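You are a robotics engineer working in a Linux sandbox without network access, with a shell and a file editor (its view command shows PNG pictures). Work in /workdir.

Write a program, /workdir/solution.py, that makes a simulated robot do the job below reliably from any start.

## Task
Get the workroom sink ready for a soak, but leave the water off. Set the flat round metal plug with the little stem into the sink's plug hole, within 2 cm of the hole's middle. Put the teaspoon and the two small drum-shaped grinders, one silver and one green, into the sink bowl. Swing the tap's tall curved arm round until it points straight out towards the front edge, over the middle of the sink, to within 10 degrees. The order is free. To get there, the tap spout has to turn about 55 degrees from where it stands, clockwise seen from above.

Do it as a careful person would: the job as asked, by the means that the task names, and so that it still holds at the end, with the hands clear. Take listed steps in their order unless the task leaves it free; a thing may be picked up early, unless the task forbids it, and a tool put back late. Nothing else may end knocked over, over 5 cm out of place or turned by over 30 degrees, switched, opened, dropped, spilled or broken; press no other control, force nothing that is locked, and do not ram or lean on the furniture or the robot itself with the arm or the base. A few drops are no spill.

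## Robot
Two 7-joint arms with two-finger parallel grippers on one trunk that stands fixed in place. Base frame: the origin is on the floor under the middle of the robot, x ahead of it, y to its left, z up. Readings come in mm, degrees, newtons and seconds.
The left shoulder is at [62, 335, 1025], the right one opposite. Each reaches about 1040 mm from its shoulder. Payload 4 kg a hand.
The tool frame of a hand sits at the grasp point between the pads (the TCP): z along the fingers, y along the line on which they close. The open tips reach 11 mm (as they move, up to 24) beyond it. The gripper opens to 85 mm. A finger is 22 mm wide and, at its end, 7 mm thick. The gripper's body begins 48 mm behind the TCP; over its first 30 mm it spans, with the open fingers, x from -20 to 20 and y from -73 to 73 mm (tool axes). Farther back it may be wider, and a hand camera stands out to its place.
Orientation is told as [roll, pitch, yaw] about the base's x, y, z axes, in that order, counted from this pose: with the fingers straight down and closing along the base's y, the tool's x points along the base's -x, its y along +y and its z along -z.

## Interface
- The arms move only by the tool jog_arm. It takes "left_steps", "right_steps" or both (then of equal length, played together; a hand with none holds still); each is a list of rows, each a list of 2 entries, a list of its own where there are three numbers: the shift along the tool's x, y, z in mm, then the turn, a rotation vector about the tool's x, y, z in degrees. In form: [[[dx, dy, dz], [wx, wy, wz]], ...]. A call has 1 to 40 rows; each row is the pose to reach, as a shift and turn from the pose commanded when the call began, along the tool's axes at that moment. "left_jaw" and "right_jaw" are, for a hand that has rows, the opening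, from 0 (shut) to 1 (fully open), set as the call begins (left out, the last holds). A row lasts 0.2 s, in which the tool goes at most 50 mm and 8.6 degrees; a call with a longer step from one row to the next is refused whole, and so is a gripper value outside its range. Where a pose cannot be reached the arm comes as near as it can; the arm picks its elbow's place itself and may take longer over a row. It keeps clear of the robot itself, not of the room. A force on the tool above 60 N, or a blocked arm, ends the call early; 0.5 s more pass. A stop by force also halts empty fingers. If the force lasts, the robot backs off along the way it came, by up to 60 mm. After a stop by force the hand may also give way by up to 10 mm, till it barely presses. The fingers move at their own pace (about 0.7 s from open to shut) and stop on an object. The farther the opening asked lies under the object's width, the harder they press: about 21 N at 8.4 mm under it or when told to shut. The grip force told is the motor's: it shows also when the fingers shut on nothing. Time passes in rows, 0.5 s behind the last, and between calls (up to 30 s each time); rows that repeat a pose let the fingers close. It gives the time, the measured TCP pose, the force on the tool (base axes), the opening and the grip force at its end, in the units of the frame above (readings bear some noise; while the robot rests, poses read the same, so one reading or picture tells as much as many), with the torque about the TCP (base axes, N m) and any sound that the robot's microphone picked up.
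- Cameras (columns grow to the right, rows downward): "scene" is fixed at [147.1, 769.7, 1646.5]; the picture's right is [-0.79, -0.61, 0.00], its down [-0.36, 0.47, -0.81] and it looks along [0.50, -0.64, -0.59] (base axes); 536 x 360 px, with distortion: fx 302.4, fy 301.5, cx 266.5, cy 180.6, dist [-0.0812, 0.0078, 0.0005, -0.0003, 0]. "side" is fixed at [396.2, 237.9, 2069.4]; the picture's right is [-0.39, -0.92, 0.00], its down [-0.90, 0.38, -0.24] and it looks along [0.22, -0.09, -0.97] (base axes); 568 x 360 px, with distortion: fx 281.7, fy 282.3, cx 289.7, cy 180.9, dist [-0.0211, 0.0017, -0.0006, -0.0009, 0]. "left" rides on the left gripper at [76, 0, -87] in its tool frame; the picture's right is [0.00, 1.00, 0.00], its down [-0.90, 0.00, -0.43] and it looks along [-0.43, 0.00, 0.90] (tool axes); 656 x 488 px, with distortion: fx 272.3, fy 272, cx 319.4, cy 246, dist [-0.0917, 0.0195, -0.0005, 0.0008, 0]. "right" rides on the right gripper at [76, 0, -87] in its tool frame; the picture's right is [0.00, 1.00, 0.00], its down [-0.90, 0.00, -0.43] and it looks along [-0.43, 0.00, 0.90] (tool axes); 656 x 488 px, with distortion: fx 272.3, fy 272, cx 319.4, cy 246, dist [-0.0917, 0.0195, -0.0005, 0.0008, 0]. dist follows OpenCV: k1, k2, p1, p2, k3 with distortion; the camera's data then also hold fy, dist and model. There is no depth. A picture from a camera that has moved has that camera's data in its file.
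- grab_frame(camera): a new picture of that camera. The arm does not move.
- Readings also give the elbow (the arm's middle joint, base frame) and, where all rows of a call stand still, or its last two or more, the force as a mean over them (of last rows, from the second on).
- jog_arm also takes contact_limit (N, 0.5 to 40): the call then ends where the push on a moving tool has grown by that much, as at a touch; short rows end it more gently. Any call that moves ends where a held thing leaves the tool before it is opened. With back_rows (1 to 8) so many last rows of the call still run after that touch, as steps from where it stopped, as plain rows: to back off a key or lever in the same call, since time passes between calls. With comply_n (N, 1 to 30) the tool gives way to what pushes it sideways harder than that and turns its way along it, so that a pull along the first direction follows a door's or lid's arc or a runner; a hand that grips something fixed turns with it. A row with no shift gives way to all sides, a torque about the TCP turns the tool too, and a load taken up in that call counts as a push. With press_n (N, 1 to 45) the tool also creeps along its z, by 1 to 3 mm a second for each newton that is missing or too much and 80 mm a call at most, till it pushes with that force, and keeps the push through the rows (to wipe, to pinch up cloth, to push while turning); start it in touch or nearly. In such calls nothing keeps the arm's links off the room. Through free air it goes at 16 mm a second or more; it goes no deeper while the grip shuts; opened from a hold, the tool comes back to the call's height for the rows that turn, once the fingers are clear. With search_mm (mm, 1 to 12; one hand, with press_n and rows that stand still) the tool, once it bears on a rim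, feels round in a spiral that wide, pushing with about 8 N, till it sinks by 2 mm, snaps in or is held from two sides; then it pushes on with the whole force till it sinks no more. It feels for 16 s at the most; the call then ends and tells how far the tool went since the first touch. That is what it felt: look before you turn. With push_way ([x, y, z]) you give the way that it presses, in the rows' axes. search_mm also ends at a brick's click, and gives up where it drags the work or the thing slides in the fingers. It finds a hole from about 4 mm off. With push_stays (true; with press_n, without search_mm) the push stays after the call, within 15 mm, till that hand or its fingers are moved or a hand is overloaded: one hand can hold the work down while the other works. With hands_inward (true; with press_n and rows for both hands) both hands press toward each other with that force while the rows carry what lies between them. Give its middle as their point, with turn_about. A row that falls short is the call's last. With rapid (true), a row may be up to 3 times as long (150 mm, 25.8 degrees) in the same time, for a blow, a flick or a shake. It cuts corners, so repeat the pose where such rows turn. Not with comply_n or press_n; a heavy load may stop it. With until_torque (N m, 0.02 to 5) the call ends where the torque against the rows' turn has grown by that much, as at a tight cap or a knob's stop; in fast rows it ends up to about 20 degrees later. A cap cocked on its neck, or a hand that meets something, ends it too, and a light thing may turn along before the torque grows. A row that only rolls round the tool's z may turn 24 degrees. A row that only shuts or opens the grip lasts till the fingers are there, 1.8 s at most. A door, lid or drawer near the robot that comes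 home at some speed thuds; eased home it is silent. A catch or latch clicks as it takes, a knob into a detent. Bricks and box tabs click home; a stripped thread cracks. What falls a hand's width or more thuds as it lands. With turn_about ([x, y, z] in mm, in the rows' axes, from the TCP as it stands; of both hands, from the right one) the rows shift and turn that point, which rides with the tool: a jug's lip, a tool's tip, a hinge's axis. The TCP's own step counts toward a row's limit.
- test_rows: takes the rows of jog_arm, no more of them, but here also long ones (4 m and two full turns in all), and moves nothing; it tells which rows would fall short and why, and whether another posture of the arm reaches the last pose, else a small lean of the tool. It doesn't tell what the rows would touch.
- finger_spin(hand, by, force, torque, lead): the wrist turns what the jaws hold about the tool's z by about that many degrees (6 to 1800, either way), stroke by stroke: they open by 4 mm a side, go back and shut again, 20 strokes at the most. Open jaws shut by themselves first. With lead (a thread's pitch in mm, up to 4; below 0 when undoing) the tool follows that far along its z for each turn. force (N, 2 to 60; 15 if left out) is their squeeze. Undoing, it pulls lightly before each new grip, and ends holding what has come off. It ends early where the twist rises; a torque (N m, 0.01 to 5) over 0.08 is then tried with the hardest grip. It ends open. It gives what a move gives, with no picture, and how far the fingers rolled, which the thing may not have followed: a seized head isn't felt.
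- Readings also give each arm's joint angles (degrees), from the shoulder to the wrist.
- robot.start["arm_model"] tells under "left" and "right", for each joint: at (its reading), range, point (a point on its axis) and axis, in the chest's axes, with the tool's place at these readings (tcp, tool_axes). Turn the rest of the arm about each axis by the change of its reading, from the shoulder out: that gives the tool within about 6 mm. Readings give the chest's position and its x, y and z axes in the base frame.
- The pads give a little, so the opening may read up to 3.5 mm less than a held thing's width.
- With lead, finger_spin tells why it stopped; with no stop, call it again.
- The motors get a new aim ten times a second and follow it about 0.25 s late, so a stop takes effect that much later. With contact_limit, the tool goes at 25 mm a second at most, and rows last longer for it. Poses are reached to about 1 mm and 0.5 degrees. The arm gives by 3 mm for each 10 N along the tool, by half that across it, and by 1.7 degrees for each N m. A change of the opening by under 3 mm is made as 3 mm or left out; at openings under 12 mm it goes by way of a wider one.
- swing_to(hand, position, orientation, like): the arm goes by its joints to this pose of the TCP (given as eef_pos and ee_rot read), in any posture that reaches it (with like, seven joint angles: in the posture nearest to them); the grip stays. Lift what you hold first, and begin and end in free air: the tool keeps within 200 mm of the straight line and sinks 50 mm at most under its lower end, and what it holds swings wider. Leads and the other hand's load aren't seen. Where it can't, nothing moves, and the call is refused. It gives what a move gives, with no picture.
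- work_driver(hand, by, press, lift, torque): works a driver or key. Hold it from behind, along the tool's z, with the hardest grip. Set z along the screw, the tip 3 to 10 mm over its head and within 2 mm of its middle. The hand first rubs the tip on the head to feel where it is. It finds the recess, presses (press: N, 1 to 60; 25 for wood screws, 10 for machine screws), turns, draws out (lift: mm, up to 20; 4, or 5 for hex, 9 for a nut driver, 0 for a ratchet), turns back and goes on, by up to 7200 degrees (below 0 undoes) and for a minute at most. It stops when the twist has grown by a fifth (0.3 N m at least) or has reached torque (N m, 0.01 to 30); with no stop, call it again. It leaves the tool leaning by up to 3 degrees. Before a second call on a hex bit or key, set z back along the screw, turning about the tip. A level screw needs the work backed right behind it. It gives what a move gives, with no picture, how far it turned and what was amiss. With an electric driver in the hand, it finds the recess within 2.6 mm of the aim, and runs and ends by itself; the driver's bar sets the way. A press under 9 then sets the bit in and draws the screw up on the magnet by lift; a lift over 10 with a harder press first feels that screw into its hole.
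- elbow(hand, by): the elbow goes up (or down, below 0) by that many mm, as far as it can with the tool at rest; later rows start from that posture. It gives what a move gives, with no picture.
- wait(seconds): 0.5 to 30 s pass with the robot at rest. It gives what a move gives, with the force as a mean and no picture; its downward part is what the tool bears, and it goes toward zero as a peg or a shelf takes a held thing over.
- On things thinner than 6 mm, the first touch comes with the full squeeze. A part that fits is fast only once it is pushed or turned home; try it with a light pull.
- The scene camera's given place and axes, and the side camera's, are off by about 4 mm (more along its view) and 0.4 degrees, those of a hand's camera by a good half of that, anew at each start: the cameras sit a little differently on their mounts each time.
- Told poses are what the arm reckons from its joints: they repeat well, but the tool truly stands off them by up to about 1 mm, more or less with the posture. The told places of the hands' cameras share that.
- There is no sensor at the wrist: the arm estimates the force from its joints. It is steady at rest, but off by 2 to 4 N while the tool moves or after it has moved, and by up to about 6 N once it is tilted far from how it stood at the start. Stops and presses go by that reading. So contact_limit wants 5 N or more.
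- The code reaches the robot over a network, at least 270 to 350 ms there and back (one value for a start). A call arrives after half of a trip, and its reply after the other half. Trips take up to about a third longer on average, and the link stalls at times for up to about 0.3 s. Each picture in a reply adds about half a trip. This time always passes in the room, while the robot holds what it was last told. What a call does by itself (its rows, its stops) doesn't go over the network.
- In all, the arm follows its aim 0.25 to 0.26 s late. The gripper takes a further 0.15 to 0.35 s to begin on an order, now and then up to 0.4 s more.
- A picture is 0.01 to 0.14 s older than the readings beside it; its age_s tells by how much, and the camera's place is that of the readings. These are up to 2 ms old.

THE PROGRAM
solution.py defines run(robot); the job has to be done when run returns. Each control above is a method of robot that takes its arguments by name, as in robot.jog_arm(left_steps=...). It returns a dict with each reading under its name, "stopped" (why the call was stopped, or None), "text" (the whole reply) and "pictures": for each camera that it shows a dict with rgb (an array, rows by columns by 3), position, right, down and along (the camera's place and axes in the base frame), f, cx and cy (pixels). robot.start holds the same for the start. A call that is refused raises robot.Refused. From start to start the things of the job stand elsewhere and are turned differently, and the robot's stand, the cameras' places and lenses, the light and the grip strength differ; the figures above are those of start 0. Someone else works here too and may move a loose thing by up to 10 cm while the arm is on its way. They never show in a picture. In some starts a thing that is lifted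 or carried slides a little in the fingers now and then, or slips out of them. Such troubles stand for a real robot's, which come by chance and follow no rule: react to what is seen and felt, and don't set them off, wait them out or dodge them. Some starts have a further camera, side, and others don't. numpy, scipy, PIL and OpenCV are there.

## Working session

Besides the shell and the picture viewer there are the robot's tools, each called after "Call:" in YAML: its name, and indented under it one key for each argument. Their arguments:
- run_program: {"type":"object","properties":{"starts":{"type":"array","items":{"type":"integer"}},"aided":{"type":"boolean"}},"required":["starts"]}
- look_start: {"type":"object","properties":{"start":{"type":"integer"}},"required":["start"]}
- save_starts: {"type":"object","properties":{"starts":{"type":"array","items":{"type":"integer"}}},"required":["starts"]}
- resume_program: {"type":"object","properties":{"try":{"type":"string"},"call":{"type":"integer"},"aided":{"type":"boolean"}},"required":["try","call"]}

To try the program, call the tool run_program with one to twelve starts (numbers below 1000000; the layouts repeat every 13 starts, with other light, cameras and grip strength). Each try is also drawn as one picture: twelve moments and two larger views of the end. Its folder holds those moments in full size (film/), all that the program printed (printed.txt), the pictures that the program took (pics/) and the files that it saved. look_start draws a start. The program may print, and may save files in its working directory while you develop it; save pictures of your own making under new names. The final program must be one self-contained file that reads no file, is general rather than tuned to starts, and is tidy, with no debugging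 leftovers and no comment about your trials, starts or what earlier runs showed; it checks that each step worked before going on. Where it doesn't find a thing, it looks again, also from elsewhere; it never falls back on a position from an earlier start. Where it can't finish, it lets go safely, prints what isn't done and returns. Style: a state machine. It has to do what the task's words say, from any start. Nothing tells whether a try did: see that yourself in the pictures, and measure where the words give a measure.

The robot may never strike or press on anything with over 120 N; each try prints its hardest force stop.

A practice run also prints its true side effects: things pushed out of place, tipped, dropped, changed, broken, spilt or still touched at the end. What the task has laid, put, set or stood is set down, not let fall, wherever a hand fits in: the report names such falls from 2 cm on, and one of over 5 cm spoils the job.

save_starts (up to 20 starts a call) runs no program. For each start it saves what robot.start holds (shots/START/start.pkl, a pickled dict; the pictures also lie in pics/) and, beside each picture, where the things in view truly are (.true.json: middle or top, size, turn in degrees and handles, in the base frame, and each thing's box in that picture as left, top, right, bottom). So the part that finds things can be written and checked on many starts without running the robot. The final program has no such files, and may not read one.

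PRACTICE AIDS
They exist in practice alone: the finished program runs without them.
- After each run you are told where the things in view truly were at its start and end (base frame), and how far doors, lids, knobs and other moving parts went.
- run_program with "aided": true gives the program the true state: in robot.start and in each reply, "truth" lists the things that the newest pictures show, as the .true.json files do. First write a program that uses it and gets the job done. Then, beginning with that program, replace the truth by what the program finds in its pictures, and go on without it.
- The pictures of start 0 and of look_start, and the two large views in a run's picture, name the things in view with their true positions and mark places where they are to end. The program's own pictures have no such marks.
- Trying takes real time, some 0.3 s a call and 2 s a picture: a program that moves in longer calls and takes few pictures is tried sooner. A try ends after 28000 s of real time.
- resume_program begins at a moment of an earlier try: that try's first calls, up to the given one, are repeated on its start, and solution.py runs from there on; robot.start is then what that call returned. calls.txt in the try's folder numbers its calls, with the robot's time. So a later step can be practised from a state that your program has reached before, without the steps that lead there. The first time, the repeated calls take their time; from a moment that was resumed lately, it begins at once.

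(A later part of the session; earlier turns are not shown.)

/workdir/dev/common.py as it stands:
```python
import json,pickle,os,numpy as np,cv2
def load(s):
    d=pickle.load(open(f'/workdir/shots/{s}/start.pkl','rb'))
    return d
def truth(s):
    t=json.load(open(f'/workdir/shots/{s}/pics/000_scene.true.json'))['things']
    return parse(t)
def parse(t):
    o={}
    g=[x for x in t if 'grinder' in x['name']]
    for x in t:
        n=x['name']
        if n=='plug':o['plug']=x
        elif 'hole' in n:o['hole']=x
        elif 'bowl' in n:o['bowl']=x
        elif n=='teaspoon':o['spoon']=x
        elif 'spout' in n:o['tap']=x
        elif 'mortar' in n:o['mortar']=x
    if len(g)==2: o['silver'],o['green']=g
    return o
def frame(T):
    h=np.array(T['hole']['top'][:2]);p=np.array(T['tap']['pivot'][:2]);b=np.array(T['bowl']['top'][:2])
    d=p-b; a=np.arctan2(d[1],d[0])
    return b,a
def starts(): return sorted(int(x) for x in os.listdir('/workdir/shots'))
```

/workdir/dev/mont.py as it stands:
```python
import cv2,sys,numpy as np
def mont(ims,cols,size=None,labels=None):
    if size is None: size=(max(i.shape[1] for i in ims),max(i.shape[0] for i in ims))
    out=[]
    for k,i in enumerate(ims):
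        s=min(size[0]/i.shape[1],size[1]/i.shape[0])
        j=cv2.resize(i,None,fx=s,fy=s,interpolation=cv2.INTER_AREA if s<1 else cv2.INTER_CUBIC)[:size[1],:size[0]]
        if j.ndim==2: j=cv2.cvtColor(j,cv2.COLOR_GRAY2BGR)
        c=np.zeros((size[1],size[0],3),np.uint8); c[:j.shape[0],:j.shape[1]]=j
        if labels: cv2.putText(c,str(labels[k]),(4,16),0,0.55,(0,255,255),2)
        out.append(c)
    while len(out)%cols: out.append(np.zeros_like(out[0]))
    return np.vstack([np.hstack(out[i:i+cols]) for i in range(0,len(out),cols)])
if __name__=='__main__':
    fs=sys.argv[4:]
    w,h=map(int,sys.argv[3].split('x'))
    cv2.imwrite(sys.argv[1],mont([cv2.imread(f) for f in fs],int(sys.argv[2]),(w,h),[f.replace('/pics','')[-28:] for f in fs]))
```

Call:
look_start:
  start: 2

```text
clock: 0.0
left_eef_pos: [227.3, 299.8, 1255.2]
left_ee_rot: [0.0, 0.1, 0.0]
left_ft_force: [0.0, 0.0, 0.0]
left_wrist_torque: [0.0, 0.0, 0.0]
left_width: 85.2
left_grip_force: 0.0
left_joint angles: [65.3, -20.8, 26.7, 81.0, 10.3, 117.5, 144.7]
left_elbow: [3.9, 466.1, 1418.9]
right_eef_pos: [373.9, -335.2, 1129.2]
right_ee_rot: [0.0, -0.1, 0.0]
right_ft_force: [0.0, 0.0, 0.0]
right_wrist_torque: [0.0, 0.0, 0.0]
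right_width: 85.2
right_grip_force: 0.1
right_joint angles: [115.0, -40.0, 61.6, 92.8, 36.0, 105.5, 130.8]
right_elbow: [180.0, -566.8, 1351.1]
chest position: [-0.2, -0.1, 1024.7]
chest axes: [[1.0, 0.0, 0.0], [0.0, 1.0, 0.0], [0.0, 0.0, 1.0]]
pictures: runs/002_start2/pics/000_scene.png, runs/002_start2/pics/000_right.png, runs/002_start2/pics/000_left.png, runs/002_start2/pics/000_side.png
```

```bash
cd /workdir; python3 dev/mont.py /tmp/m1.png 2 900x620 runs/002_start2/pics/000_{scene,side,left,right}.png
```

```text
(no output)
```

View /tmp/m1.png

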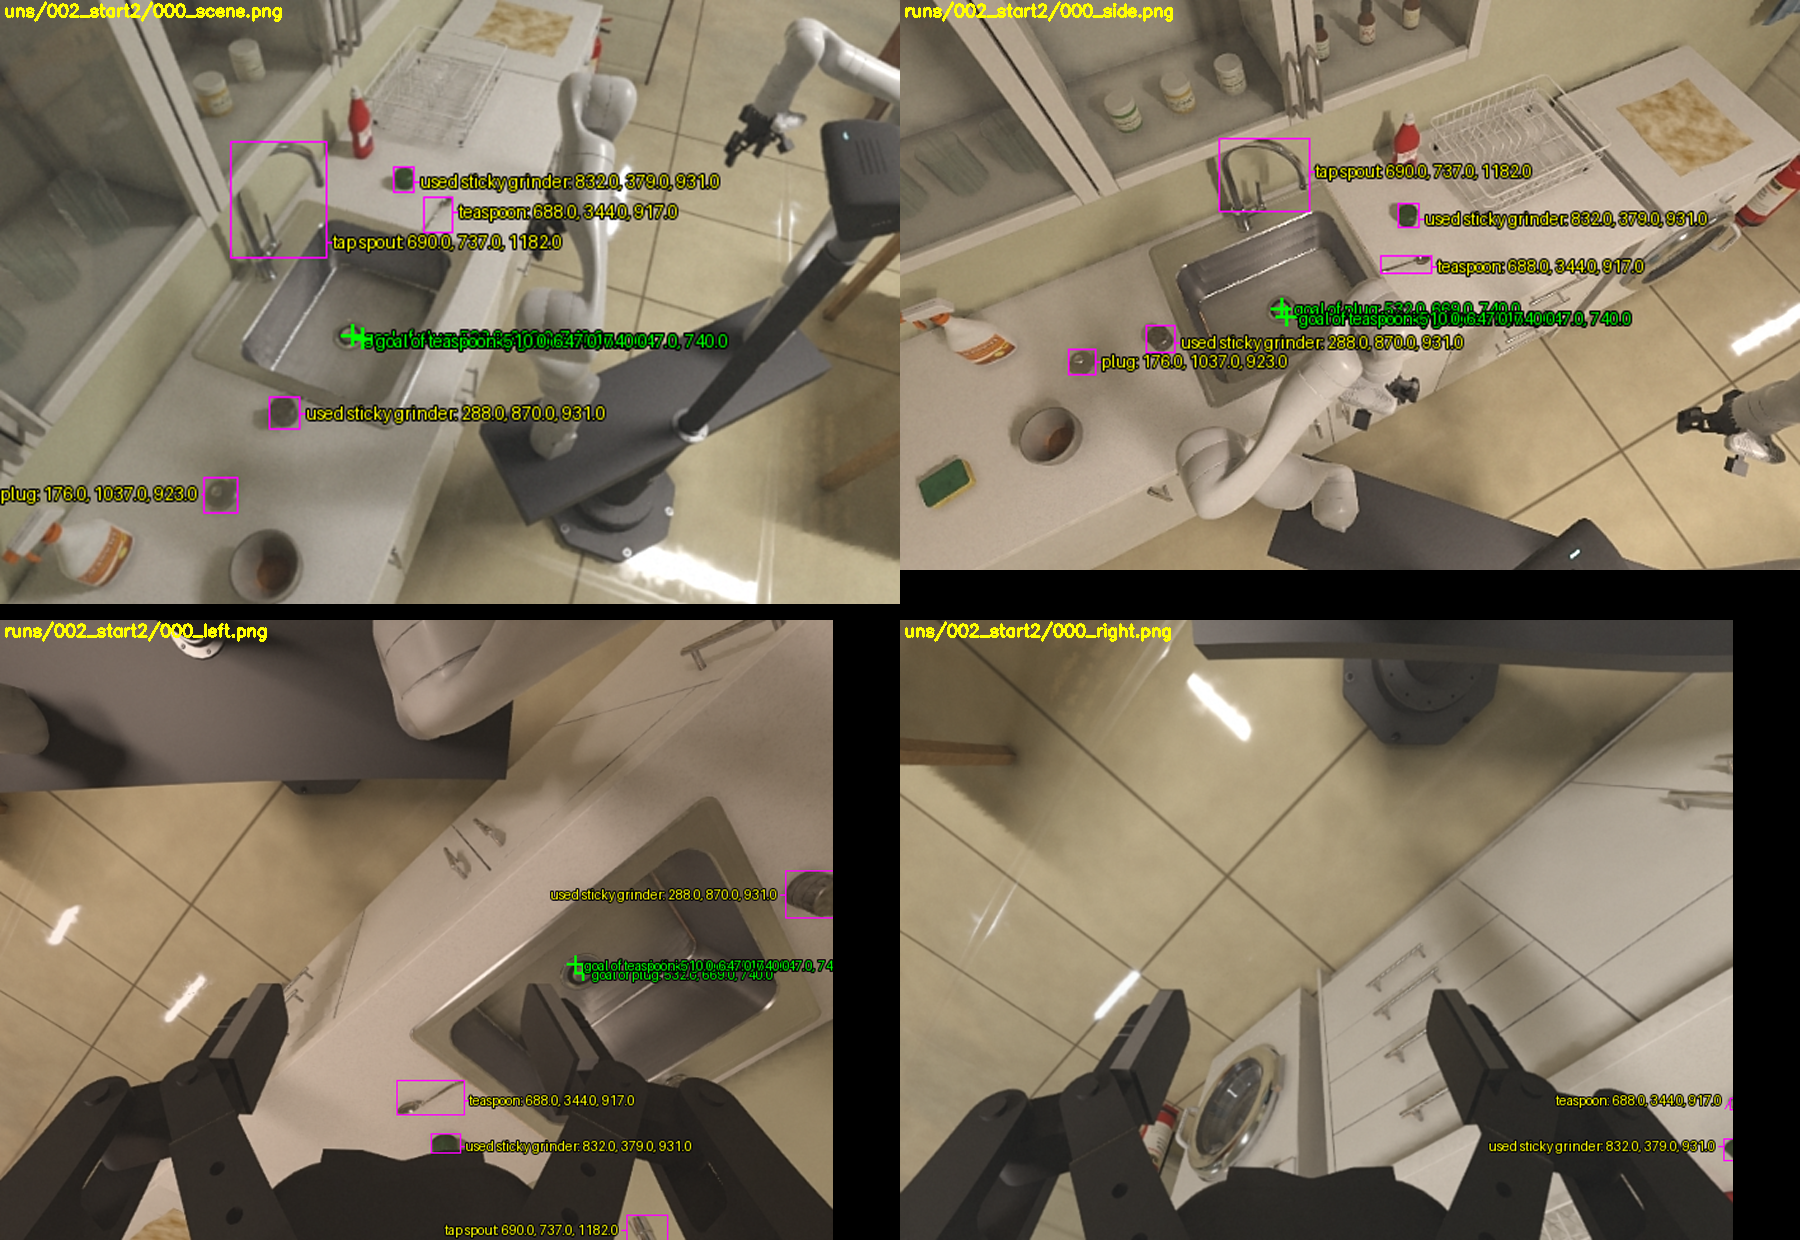

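```bash
cd /workdir/dev; cat >> common.py <<'E'
def project(pic,P):
    P=np.asarray(P,float); d=P-pic['position']
    z=d@pic['along']; x=d@pic['right']/z; y=d@pic['down']/z
    k1,k2,p1,p2,k3=pic['dist']; r2=x*x+y*y; g=1+r2*(k1+r2*(k2+r2*k3))
    xd=x*g+2*p1*x*y+p2*(r2+2*x*x); yd=y*g+p1*(r2+2*y*y)+2*p2*x*y
    uv=np.stack([pic['f']*xd+pic['cx'],pic['fy']*yd+pic['cy']],-1)
    uv[(z<1)|(r2>3.2)]=-1e4
    return uv
def s2b(b,a,P):
    P=np.asarray(P,float);c,s=np.cos(a),np.sin(a)
    return np.stack([b[0]+c*P[...,0]-s*P[...,1],b[1]+s*P[...,0]+c*P[...,1],P[...,2]],-1)
def sample(pic,P):
    uv=project(pic,P).astype(np.float32)
    im=cv2.remap(pic['rgb'],uv[...,0],uv[...,1],cv2.INTER_CUBIC)
    h,w=pic['rgb'].shape[:2]
    ok=(uv[...,0]>=0)&(uv[...,0]<=w-1)&(uv[...,1]>=0)&(uv[...,1]<=h-1)
    return im,ok
def medimg(G,cams=('scene','side'),ss=None):
    L=[]
    for s in ss or starts():
        d=load(s);T=truth(s);b,a=frame(T)
        for c in cams:
            if c not in d['pictures']: continue
            im,ok=sample(d['pictures'][c],s2b(b,a,G)); im=im.astype(np.float32); im[~ok]=np.nan; L.append(im)
    return np.nan_to_num(np.nanmedian(L,0)).astype(np.uint8)
def grid(im,xs,ys,step=100):
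    im=im.copy()
    for i,x in enumerate(xs):
        if x%step==0: cv2.line(im,(i,0),(i,12),(0,0,255),1); cv2.putText(im,str(int(x)),(i-12,24),0,0.4,(0,0,255),1)
    for i,y in enumerate(ys):
        if y%step==0: cv2.line(im,(0,i),(12,i),(0,0,255),1); cv2.putText(im,str(int(y)),(14,i+4),0,0.4,(0,0,255),1)
    for i,x in enumerate(xs):
        for j,y in enumerate(ys):
            if x%step==0 and y%step==0: cv2.circle(im,(i,j),1,(0,0,255),-1)
    return im
E
cat > avg.py <<'E'
from common import *
import warnings;warnings.simplefilter('ignore')
us=np.arange(400,-450,-1.25);vs=np.arange(1150,-1100,-1.25)
V,U=np.meshgrid(vs,us)
G=np.stack([U,V,np.full_like(U,910)],-1)
im=medimg(G)[...,::-1]
cv2.imwrite('/tmp/m1.png',grid(im,vs,us))
E
python3 avg.py
```

```text
bash:  1118 Killed                     python3 avg.py
```

View /tmp/m1.png

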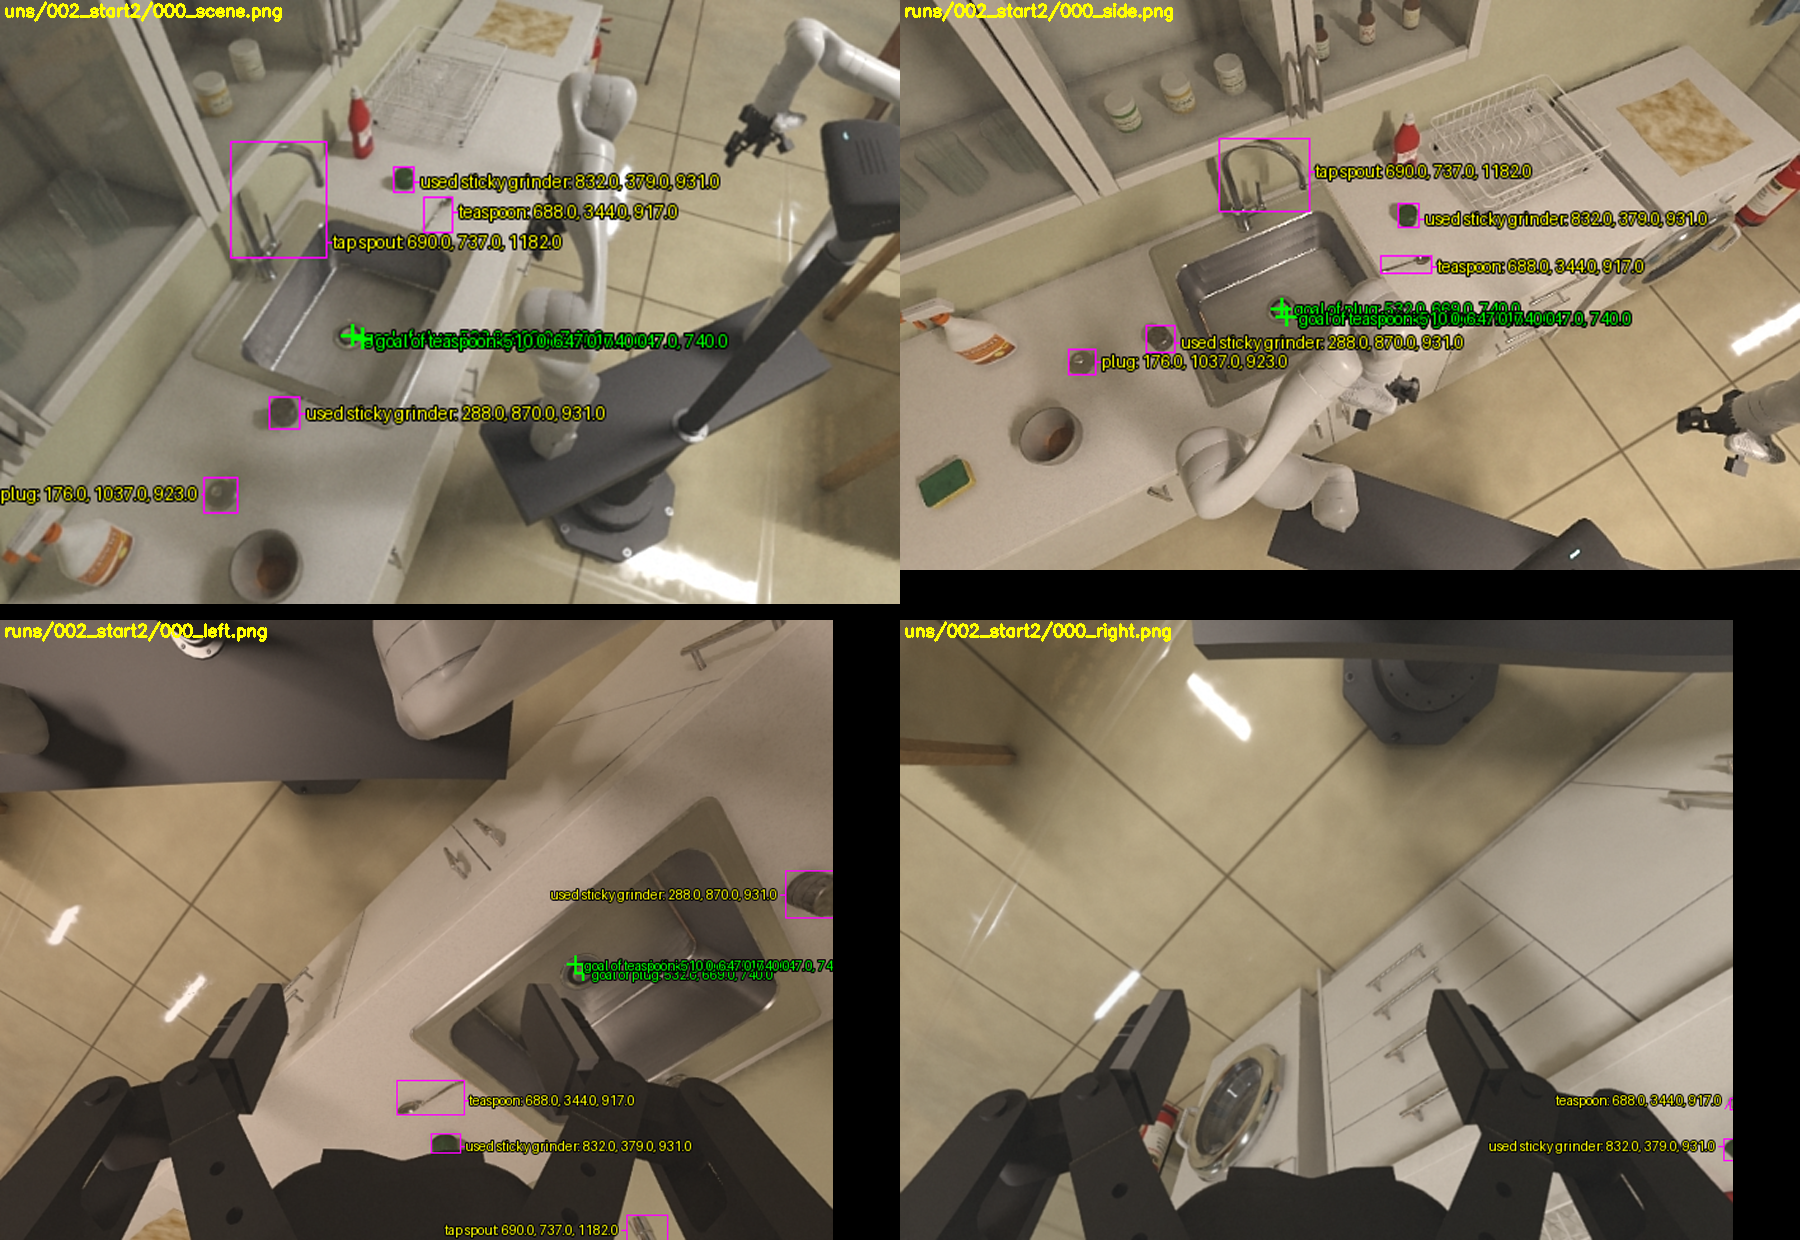

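```bash
cd /workdir/dev; free -m; cat /sys/fs/cgroup/memory.max; python3 - <<'E'
import re
s=open('common.py').read()
s=s.replace("im=im.astype(np.float32); im[~ok]=np.nan; L.append(im)","im=np.maximum(im,1); im[~ok]=0; L.append(im)")
s=s.replace("return np.nan_to_num(np.nanmedian(L,0)).astype(np.uint8)","L=np.sort(np.array(L),0); n0=(L==0).sum(0,dtype=np.int16); idx=np.minimum((n0+len(L))//2,len(L)-1)\n    return np.take_along_axis(L,idx[None],0)[0]")
open('common.py','w').write(s)
E
python3 avg.py
```

```text
               total        used        free      shared  buff/cache   available
Mem:            3984         250        3822          13          71        3734
Swap:              0           0           0cat: /sys/fs/cgroup/memory.max: No such file or directory
```

View /tmp/m1.png

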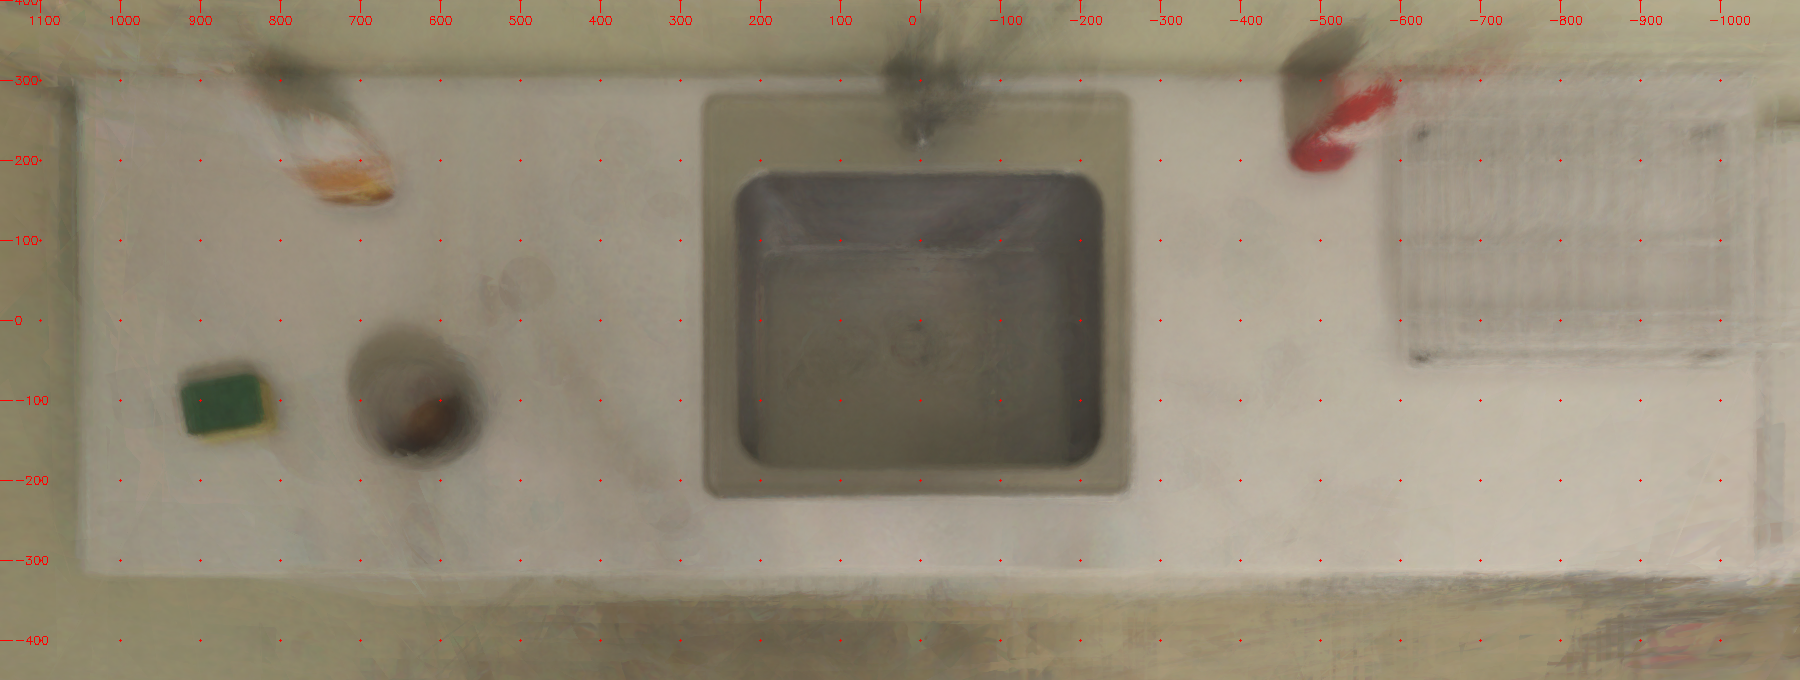

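```bash
cd /workdir/dev; cat > avg2.py <<'E'
from common import *
from mont import mont
zs=np.arange(1800,1100,-2.5);vs=np.arange(1100,-700,-2.5)
V,Z=np.meshgrid(vs,zs)
ims=[];us=[-60,-20,0,20,60]
for u in us:
    G=np.stack([np.full_like(V,u),V,Z],-1)
    ims.append(grid(medimg(G)[...,::-1],vs,zs))
# tap plane
rs=np.arange(-80,320,1.0);zs=np.arange(1350,880,-1.0)
Rr,Z=np.meshgrid(rs,zs);an=np.radians(55)
G=np.stack([235-Rr*np.cos(an),-Rr*np.sin(an),Z],-1)
t=grid(medimg(G)[...,::-1],rs,zs,50)
cv2.imwrite('/tmp/m2.png',cv2.resize(t,None,fx=2,fy=2))
cv2.imwrite('/tmp/m1.png',mont(ims,2,labels=us))
E
python3 avg2.py
```

```text
(no output)
```

View /tmp/m1.png

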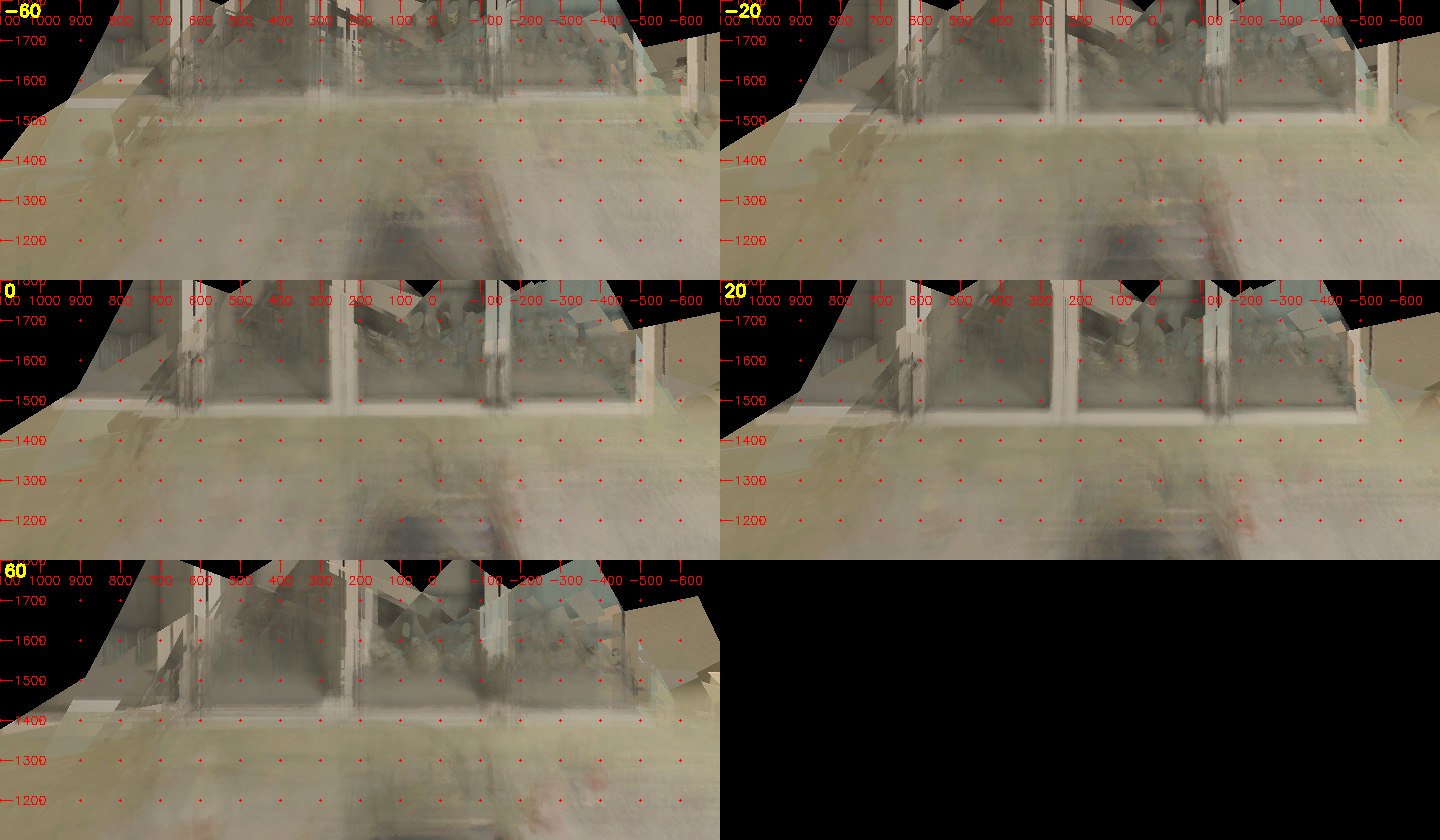

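View /tmp/m2.png

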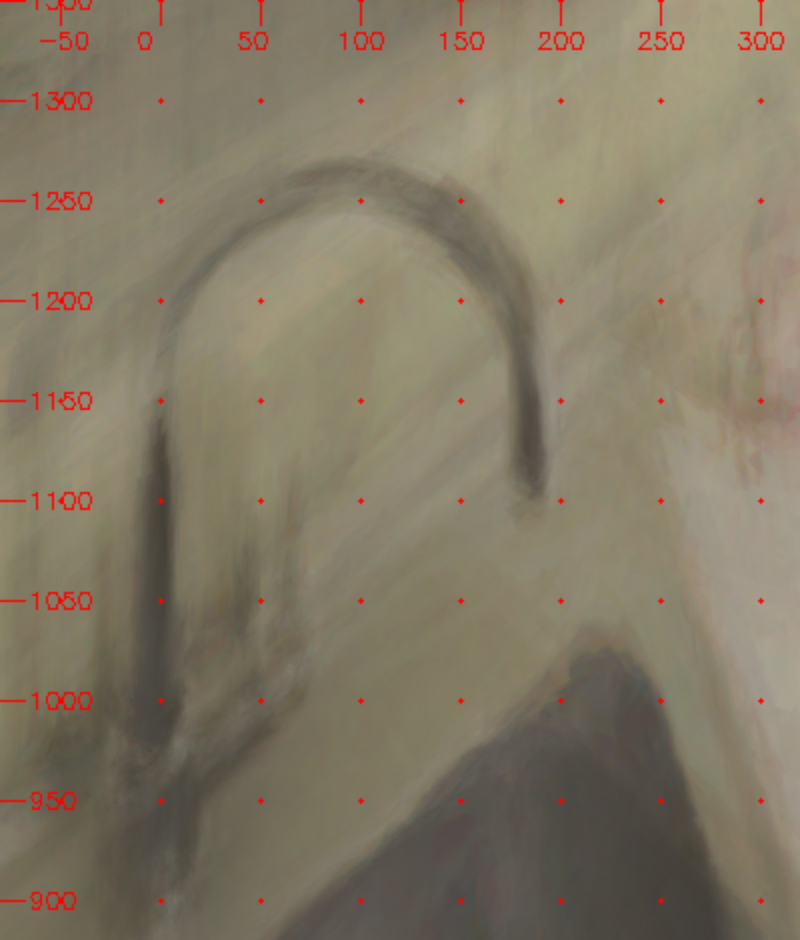

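```bash
cd /workdir; cat > dev/xlib.py <<'E'
import numpy as np, cv2, pickle, math
from scipy.spatial.transform import Rotation as Rot
R0=np.diag([-1.,1,-1])
def rpy2R(r): return Rot.from_euler('xyz',r,degrees=True).as_matrix()@R0
def R2rpy(R): return Rot.from_matrix(R@R0).as_euler('xyz',degrees=True).tolist()
def toolR(az,tilt,roll=0):
    """tool leaning by tilt towards azimuth az, camera on the far side for roll 0"""
    return Rot.from_euler('ZYZ',[az,-tilt,0],degrees=True).as_matrix()@np.diag([1.,-1,-1])@Rot.from_euler('z',roll,degrees=True).as_matrix()
class X:
    def __init__(s,robot):
        s.r=robot; s.last=robot.start; s.n=0; s.log=[]
    def pose(s,h): return np.array(s.last[h+'_eef_pos'],float),rpy2R(s.last[h+'_ee_rot'])
    def say(s,tag,h):
        L=s.last
        print(tag,'t',L['clock'],'stop',L['stopped'],'pos',L[h+'_eef_pos'],'rot',L[h+'_ee_rot'],'q',L[h+'_joint angles'],'el',L[h+'_elbow'],'F',L[h+'_ft_force'],'w',L[h+'_width'],L[h+'_grip_force'],list(L.get('pictures',{})))
    def move(s,h,p,R=None,jaw=None,step=40,tag='',hold=0,**kw):
        p0,Ra=s.pose(h)
        if R is None:R=Ra
        d=Ra.T@(np.array(p)-p0); w=Rot.from_matrix(Ra.T@R).as_rotvec(degrees=True)
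        n=max(1,math.ceil(np.linalg.norm(d)/step),math.ceil(np.linalg.norm(w)/8))
        rows=[[(d*k/n).tolist(),(w*k/n).tolist()] for k in range(1,n+1)]
        rows+=[rows[-1]]*hold
        a={h+'_steps':rows}
        if jaw is not None:a[h+'_jaw']=jaw
        s.last=s.r.jog_arm(**a,**kw); s.say('move '+tag+' want %s'%np.round(p,1),h); return s.last
    def swing(s,h,p,R,like=None):
        kw={} if like is None else {'like':list(map(float,like))}
        s.last=s.r.swing_to(hand=h,position=list(map(float,p)),orientation=R2rpy(R),**kw); s.say('swing',h)
    def snap(s,cam,tag):
        r=s.r.grab_frame(camera=cam); p=r['pictures'][cam]
        pickle.dump({'pic':p,'read':{k:v for k,v in r.items() if k!='pictures'}},open(f'x_{s.n:02d}_{tag}.pkl','wb'))
        cv2.imwrite(f'x_{s.n:02d}_{tag}.png',p['rgb'][...,::-1]); s.n+=1
        return p
def parse(t):
    if isinstance(t,dict): t=t['things']
    o={}
    g=[x for x in t if 'grinder' in x['name']]
    for x in t:
        n=x['name']
        if n=='plug':o['plug']=x
        elif 'hole' in n:o['hole']=x
        elif 'bowl' in n:o['bowl']=x
        elif n=='teaspoon':o['spoon']=x
        elif 'spout' in n:o['tap']=x
    if len(g)==2: o['silver'],o['green']=g
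    return o
E
cat > dev/x1.py <<'E'
def run(robot):
    x=X(robot)
    print(type(robot.start['truth']), list(robot.start))
    T=parse(robot.start['truth'])
    print([m for m in dir(robot) if not m.startswith('_')])
    P=np.array(T['plug']['centre'])
    # right hand to the side, left hand turned round
    x.swing('right',[480,-400,1150],toolR(0,15))
    print(x.last['text'])
    x.swing('left',[480,380,1150],toolR(0,15))
    R=toolR(5,20)
    x.move('left',P-R[:,2]*150,R,tag='plug')
    print(x.last['text'])
    x.snap('left','plug150')
    x.move('left',P-R[:,2]*60,R); x.snap('left','plug60')
    R=toolR(5,55)
    x.move('left',P-R[:,2]*70,R); x.snap('left','plug70t55'); x.snap('scene','scene'); x.snap('side','side')
    R=toolR(20,20); S=np.array(T['silver']['centre'])
    x.move('left',S-R[:,2]*150,R); x.snap('left','silver150')
    x.move('left',S-R[:,2]*70,R); x.snap('left','silver70')
    x.move('left',S-R[:,2]*170,R)
    H=np.array(T['hole']['top']); R=toolR(-20,30)
    x.move('left',H+[-70,25,330],R); x.snap('left','hole330')
    x.move('left',H-R[:,2]*120,R); x.snap('left','hole120');x.snap('scene','scene'); x.snap('side','side')
    x.move('left',H+[-70,25,330],R)
    x.move('left',H+[-130,25,380],toolR(-20,75)); x.snap('left','tap')
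    x.move('left',[600,300,1100],toolR(0,20))
    S=np.array(T['spoon']['centre']);R=toolR(-5,20)
    x.move('right',S-R[:,2]*150,R); x.snap('right','spoon150')
    x.move('right',S-R[:,2]*70,R); x.snap('right','spoon70')
    S=np.array(T['green']['centre']);R=toolR(0,45)
    x.move('right',S-R[:,2]*150,R); x.snap('right','green150')
    x.move('right',S-R[:,2]*70,R); x.snap('right','green70')
    x.move('right',S-R[:,2]*200,R)
E
cat dev/xlib.py dev/x1.py > solution.py
```

```text
(no output)
```

Call:
run_program:
  starts: [0]
  aided: true

```text
start 0: the program ran to its end; ended at 58 s after 34 calls; force stops 0; side effects: none; picture: runs/003_start0/film.png
truly, at the start (base frame, mm): plug middle [633.0, 401.0, 923.0], turned 149.0 degrees; kitchen sink plug hole top [872.0, 36.0, 740.0], turned -88.0 degrees; used sticky grinder middle [560.0, 537.0, 931.0], turned 71.0 degrees; sink bowl inside top [842.0, 35.0, 740.0], turned -88.0 degrees; used sticky grinder middle [921.0, -316.0, 931.0], turned -172.0 degrees; teaspoon middle [715.0, -418.0, 917.0], turned 173.0 degrees; tap spout middle [1034.0, -23.0, 1182.0], turned to 55.0 degrees (shut 0.0, open 60.0)
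truly, at the end (base frame, mm): plug middle [633.0, 401.0, 923.0], turned 149.0 degrees; kitchen sink plug hole top [872.0, 36.0, 740.0], turned -88.0 degrees; used sticky grinder middle [560.0, 537.0, 931.0], turned 71.0 degrees; sink bowl inside top [842.0, 35.0, 740.0], turned -88.0 degrees; used sticky grinder middle [921.0, -316.0, 931.0], turned -172.0 degrees; teaspoon middle [761.0, -382.0, 917.0], turned 172.0 degrees; tap spout middle [1034.0, -23.0, 1182.0], turned to 55.0 degrees (shut 0.0, open 60.0); washing-up liquid middle [1064.0, -458.0, 1022.0], turned -88.0 degrees; granite mortar middle [686.0, 630.0, 946.0], turned 92.0 degrees; tap lever middle [1079.0, -17.0, 982.0], turned to -0.0 degrees (shut 0.0, open 40.0)
truly, parts that move: tap spout turns from 0 (shut) to 60 (open) degrees: 55 at the start, 55 to 55 on the way, 55 at the end; tap lever turns from 0 (shut) to 40 (open) degrees: -0 at the start, -0 to -0 on the way, -0 at the end; top sink unit drawer slides from 0 (shut) to 475 (open) mm: 0 at the start, 0 to 0 on the way, 0 at the end
71.0, 1438.3] F [-0.6, 0.6, 2.2] w 85.1 0.0 []
move  want [537.5 528.8 996.8] t 28.6 stop None pos [537.0, 530.7, 997.7] rot [0.1, 20.0, -160.0] q [-26.4, 17.9, -3.4, 97.9, -0.3, 44.3, 3.5] el [173.3, 392.2, 1425.0] F [0.3, 0.5, -1.0] w 85.1 0.0 []
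move  want [ 505.4  517.1 1090.7] t 30.6 stop None pos [505.3, 516.3, 1091.6] rot [-0.4, 20.1, -160.1] q [-26.0, 9.3, -3.2, 91.3, -0.1, 59.4, 3.0] el [119.0, 365.1, 1440.0] F [0.7, 0.1, -1.0] w 85.1 0.0 []
move  want [ 802.   61. 1070.] t 34.9 stop None pos [803.6, 62.0, 1070.3] rot [0.1, 29.8, 160.0] q [16.3, 51.5, -13.7, 30.0, 12.4, 69.4, -3.3] el [377.1, 243.0, 1288.0] F [-0.5, -0.2, -0.7] w 85.1 0.1 []
move  want [815.6  56.5 843.9] t 37.7 stop None pos [815.3, 55.2, 843.3] rot [0.0, 30.1, 160.0] q [15.8, 59.9, -10.4, 54.6, 14.1, 36.3, -7.8] el [411.1, 236.0, 1236.9] F [-1.0, 0.7, -0.4] w 85.1 0.0 []
move  want [ 802.   61. 1070.] t 41.2 stop None pos [801.6, 61.6, 1069.9] rot [0.0, 30.0, 159.9] q [16.6, 50.6, -12.1, 31.9, 11.0, 68.1, -3.1] el [371.9, 243.0, 1292.9] F [1.0, 0.7, 0.4] w 85.1 0.1 []
move  want [ 742.   61. 1120.] t 43.7 stop None pos [742.7, 61.6, 1121.1] rot [0.2, 74.9, 160.5] q [36.8, 27.6, 20.4, 102.6, 8.7, -24.1, -16.7] el [221.0, 217.0, 1397.1] F [-1.5, -0.9, -0.4] w 85.1 0.1 []
move  want [ 600  300 1100] t 47.4 stop None pos [601.1, 298.9, 1097.8] rot [0.2, 20.1, -179.9] q [-0.8, 17.4, -6.5, 79.8, 4.0, 63.0, -6.3] el [184.9, 336.9, 1426.9] F [-0.2, 0.6, 1.3] w 85.1 0.1 []
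move  want [ 663.9 -413.5 1058. ] t 49.5 stop None pos [664.3, -413.7, 1058.6] rot [-0.3, 19.8, 174.5] q [-3.0, 27.5, 9.6, 71.4, -7.4, 61.8, 7.7] el [255.1, -346.1, 1397.0] F [-0.6, -1.4, -1.8] w 85.1 0.2 []
move  want [ 691.1 -415.9  982.8] t 51.4 stop None pos [690.9, -416.0, 982.6] rot [-0.2, 20.1, 175.0] q [-3.8, 33.6, 8.5, 75.5, -8.5, 51.4, 9.2] el [292.9, -351.0, 1375.2] F [-0.6, -0.7, -0.6] w 85.1 0.0 []
move  want [ 814.9 -316.  1037.1] t 53.7 stop None pos [814.5, -315.9, 1036.5] rot [0.5, 44.9, -179.6] q [5.9, 35.2, 7.7, 76.1, -8.0, 24.2, 4.7] el [301.9, -310.1, 1368.1] F [-1.2, -1.3, -2.1] w 85.1 0.0 []
move  want [ 871.5 -316.   980.5] t 55.6 stop None pos [871.7, -315.0, 981.2] rot [-0.1, 45.1, -179.9] q [4.4, 45.7, 6.5, 66.6, -8.9, 22.9, 5.0] el [361.1, -311.9, 1318.0] F [0.5, 0.0, -2.1] w 85.1 0.0 []
move  want [ 779.6 -316.  1072.4] t 57.9 stop None pos [779.6, -315.8, 1071.6] rot [0.0, 45.1, -179.9] q [6.2, 28.8, 7.7, 80.4, -7.2, 25.9, 4.3] el [262.9, -312.8, 1393.0] F [-1.9, -1.3, -2.8] w 85.1 0.1 []
```

```bash
cd /workdir; ls runs/003_start0 runs/003_start0/pics | head -70; head -c 4500 runs/003_start0/printed.txt; cat runs/003_start0/calls.txt | head -12
```

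```text
runs/003_start0:
calls.txt
film
film.png
pics
printed.txt
solution.py
x_00_plug150.pkl
x_00_plug150.png
x_01_plug60.pkl
x_01_plug60.png
x_02_plug70t55.pkl
x_02_plug70t55.png
x_03_scene.pkl
x_03_scene.png
x_04_side.pkl
x_04_side.png
x_05_silver150.pkl
x_05_silver150.png
x_06_silver70.pkl
x_06_silver70.png
x_07_hole330.pkl
x_07_hole330.png
x_08_hole120.pkl
x_08_hole120.png
x_09_scene.pkl
x_09_scene.png
x_10_side.pkl
x_10_side.png
x_11_tap.pkl
x_11_tap.png
x_12_spoon150.pkl
x_12_spoon150.png
x_13_spoon70.pkl
x_13_spoon70.png
x_14_green150.pkl
x_14_green150.png
x_15_green70.pkl
x_15_green70.png

runs/003_start0/pics:
000_left.json
000_left.png
000_right.json
000_right.png
000_scene.json
000_scene.png
000_side.json
000_side.png
006_left.json
006_left.png
008_left.json
008_left.png
011_left.json
011_left.png
012_scene.json
012_scene.png
013_side.json
013_side.png
015_left.json
015_left.png
018_left.json
018_left.png
022_left.json
022_left.png
024_left.json
024_left.png
025_scene.json
025_scene.png
026_side.json
<class 'list'> ['stopped', 'text', 'clock', 'left_eef_pos', 'left_ee_rot', 'left_ft_force', 'left_wrist_torque', 'left_width', 'left_grip_force', 'left_joint angles', 'left_elbow', 'right_eef_pos', 'right_ee_rot', 'right_ft_force', 'right_wrist_torque', 'right_width', 'right_grip_force', 'right_joint angles', 'right_elbow', 'chest position', 'chest axes', 'truth', 'pictures', 'arm_model']
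['Refused', 'start']
swing t 7.5 stop None pos [479.3, -399.9, 1149.5] rot [0.2, 15.0, -179.7] q [-3.3, 4.1, 9.3, 85.2, -3.8, 76.1, 13.2] el [91.0, -337.1, 1443.9] F [0.8, -0.9, -1.5] w 85.1 0.1 []
clock: 7.5
left_eef_pos: [345.6, 149.1, 1255.6]
left_ee_rot: [0.0, 0.0, 0.0]
left_ft_force: [-0.2, 2.4, 0.2]
left_wrist_torque: [-0.34, 0.07, -0.03]
left_width: 85.1
left_grip_force: 0.1
left_joint angles: [21.2, 7.1, -13.7, 60.2, 1.8, 112.9, 145.9]
left_elbow: [109.0, 316.9, 1442.0]
right_eef_pos: [479.3, -399.9, 1149.5]
right_ee_rot: [0.2, 15.0, -179.7]
right_ft_force: [0.8, -0.9, -1.5]
right_wrist_torque: [0.2, 0.03, 0.0]
right_width: 85.1
right_grip_force: 0.1
right_joint angles: [-3.3, 4.1, 9.3, 85.2, -3.8, 76.1, 13.2]
right_elbow: [91.0, -337.1, 1443.9]
chest position: [0.2, -0.1, 1024.9]
chest axes: [[1.0, 0.0, 0.0], [0.0, 1.0, 0.0], [0.0, 0.0, 1.0]]
swing t 15.4 stop None pos [479.5, 379.9, 1150.0] rot [-0.1, 14.9, -180.0] q [3.2, 3.7, 12.8, 85.6, -3.2, 76.1, 9.8] el [89.1, 334.1, 1445.0] F [0.2, 0.2, 0.8] w 85.1 0.0 []
move plug want [ 581.9  396.5 1064. ] t 17.0 stop None pos [582.8, 396.5, 1064.4] rot [0.0, 19.9, -174.9] q [-2.9, 15.9, 6.8, 87.7, -4.0, 56.7, 5.7] el [175.8, 340.9, 1429.1] F [-0.6, -0.7, 0.1] w 85.1 0.0 []
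clock: 17.0
left_eef_pos: [582.8, 396.5, 1064.4]
left_ee_rot: [0.0, 19.9, -174.9]
left_ft_force: [-0.6, -0.7, 0.1]
left_wrist_torque: [-0.05, -0.07, 0.02]
left_width: 85.1
left_grip_force: 0.0
left_joint angles: [-2.9, 15.9, 6.8, 87.7, -4.0, 56.7, 5.7]
left_elbow: [175.8, 340.9, 1429.1]
right_eef_pos: [479.3, -399.8, 1149.7]
right_ee_rot: [0.3, 15.1, -179.7]
right_ft_force: [0.7, -0.8, -1.6]
right_wrist_torque: [0.16, 0.05, -0.02]
right_width: 85.1
right_grip_force: 0.1
right_joint angles: [-3.3, 4.1, 9.3, 85.2, -3.8, 76.1, 13.2]
right_elbow: [91.0, -337.1, 1443.9]
left joints allow a turn about the tool's z of: [220.0, -230.0]
chest position: [0.1, -0.1, 1024.9]
chest axes: [[1.0, 0.0, 0.0001], [0.0, 1.0, 0.0], [-0.0001, 0.0, 1.0]]
move  want [612.6 399.2 979.4] t 18.9 stop None pos [612.7, 399.0, 979.6] rot [0.2, 20.1, -174.9] q [-3.7, 23.7, 6.0, 92.8, -5.6, 43.8, 7.1] el [229.1, 345.9, 1410.0] F [-1.6, 0.9, 1.7] w 85.1 0.0 []
move  want [575.9 396.  963.2] t 21.5 stop None pos [576.0, 395.9, 962.8] rot [-0.1, 55.3, -175.3] q [-30.8, 20.9, -26.1, 135.8, -8.1, -30.6, 15.2] el [183.9, 410.8, 1418.9] F [-0.1, 1.7, -0.5] w 85.1 0.2 []
move  want [ 511.8  519.5 1072. ] t 26.2 stop None pos [512.4, 518.5, 1071.2] rot [0.1, 19.9, -160.0] q [-26.7, 11.1, -3.8, 92.9, -0.5, 56.1, 3.4] el [128.9, 371.0, 1438.3] F [-0.6, 0.6, 2.2] w 85.1 0.0 []
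move  want [537.5 528.8 996.8] t 28.6 stop None pos [537.0, 530.7, 997.7] rot [0.1, 20.0, -160.0] q [-26.4, 17.9, -3.4, 97.9, -0.3, 44.3, 3.5] el [173.3, 392.2, 1425.0] F [0.3, 0.5, -1.0] w 85.1 0.0 []
move  want [ 505.4  517.1 1090.7] t 30.6 stop None pos [505.3, 516.3, 1091.6] rot [-0.4, 20.1, -160.1] q [-26.0, 9.3, -3.2, 91.3, -0.1, 59.4, 3.0] el [119.0, 365.1, 1440.0] F [0.7, 0.1, -1.0] w 85.1 0.0 []
move  want [ 802.   61. 1070.] t 34.9 stop None pos [803.6, 62.0, 1070.3] rot [0.1, 29.8, 160.0] q [16.3, 51.5, -13.7, 30.0, 12.4, 69.4, -3.3] el [377.1, 243.0, 1288.0] F [-0.5, -0.2, -0.7] w 85.1 0.1 []
move  want [815.6  56.5 843.9] t 37.7 stop None pos [815.3, 55.2, 843.3] rot [0.0, 30.1, 160.0] q [15.8, 59.9, -10.4, 54.6, 14.1, 36.3, -7.8] el [411.1, 236.0, 1236.9] F [-1.0, 0.7, -0.4] w 85.1 0.0 []
move  want [ 802.   61. 1070.] t 41.2 stop None pos [801.6, 61.6, 1069.9] rot [0.0, 30.0, 159.9] q [16.6, 50.6, -12.1, 31.9, 11.0, 68.1, -3.1] el [371.9, 243.0, 1292.9] F [1.0, 0.7, 0.4] w 85.1 0.1 []
move  want [ 742.   61. 1120.] t 43.7 stop None pos [742.7, 61.6, 1121.1] rot [0.2, 74.9, 160.5] q [36.8, 27.6, 20.4, 102.6, 8.7, -24.1, -16.7] el [221.0, 217.0, 1397.1] F [-1.5, -0.9, -0.4] w 85.1 0.1 []
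move  want [ 600  300 1100] t 47.4 stop None pos [601.1, 298.9, 1097.8] rot [0.2, 20.1, -179.9] q [-0.8, 17.4, -6.5, 79.8, 4.0, 63.0, -6.3] el [184.9, 336.9, 1426.9] F [-0.2, 0.6, 1.3] w 85.1 0.1 []
move  want [ 663.9 -413.5 1058. ] t 49.5 stop None pos [664.3, -413.7, 1058.6] rot [-1 7.5 s swing_to
2 15.4 s swing_to
3 17.0 s jog_arm
4 17.3 s grab_frame
5 18.9 s jog_arm
6 19.2 s grab_frame
7 21.5 s jog_arm
8 21.8 s grab_frame
9 22.3 s grab_frame
10 22.8 s grab_frame
11 26.2 s jog_arm
12 26.5 s grab_frame
```

```bash
cd /workdir; python3 dev/mont.py /tmp/m1.png 3 656x488 runs/003_start0/x_{00,01,02,05,06,07,08,11,12,13,14,15}*.png; python3 dev/mont.py /tmp/m2.png 2 900x600 runs/003_start0/x_{03,04,09,10}*.png
```

```text
(no output)
```

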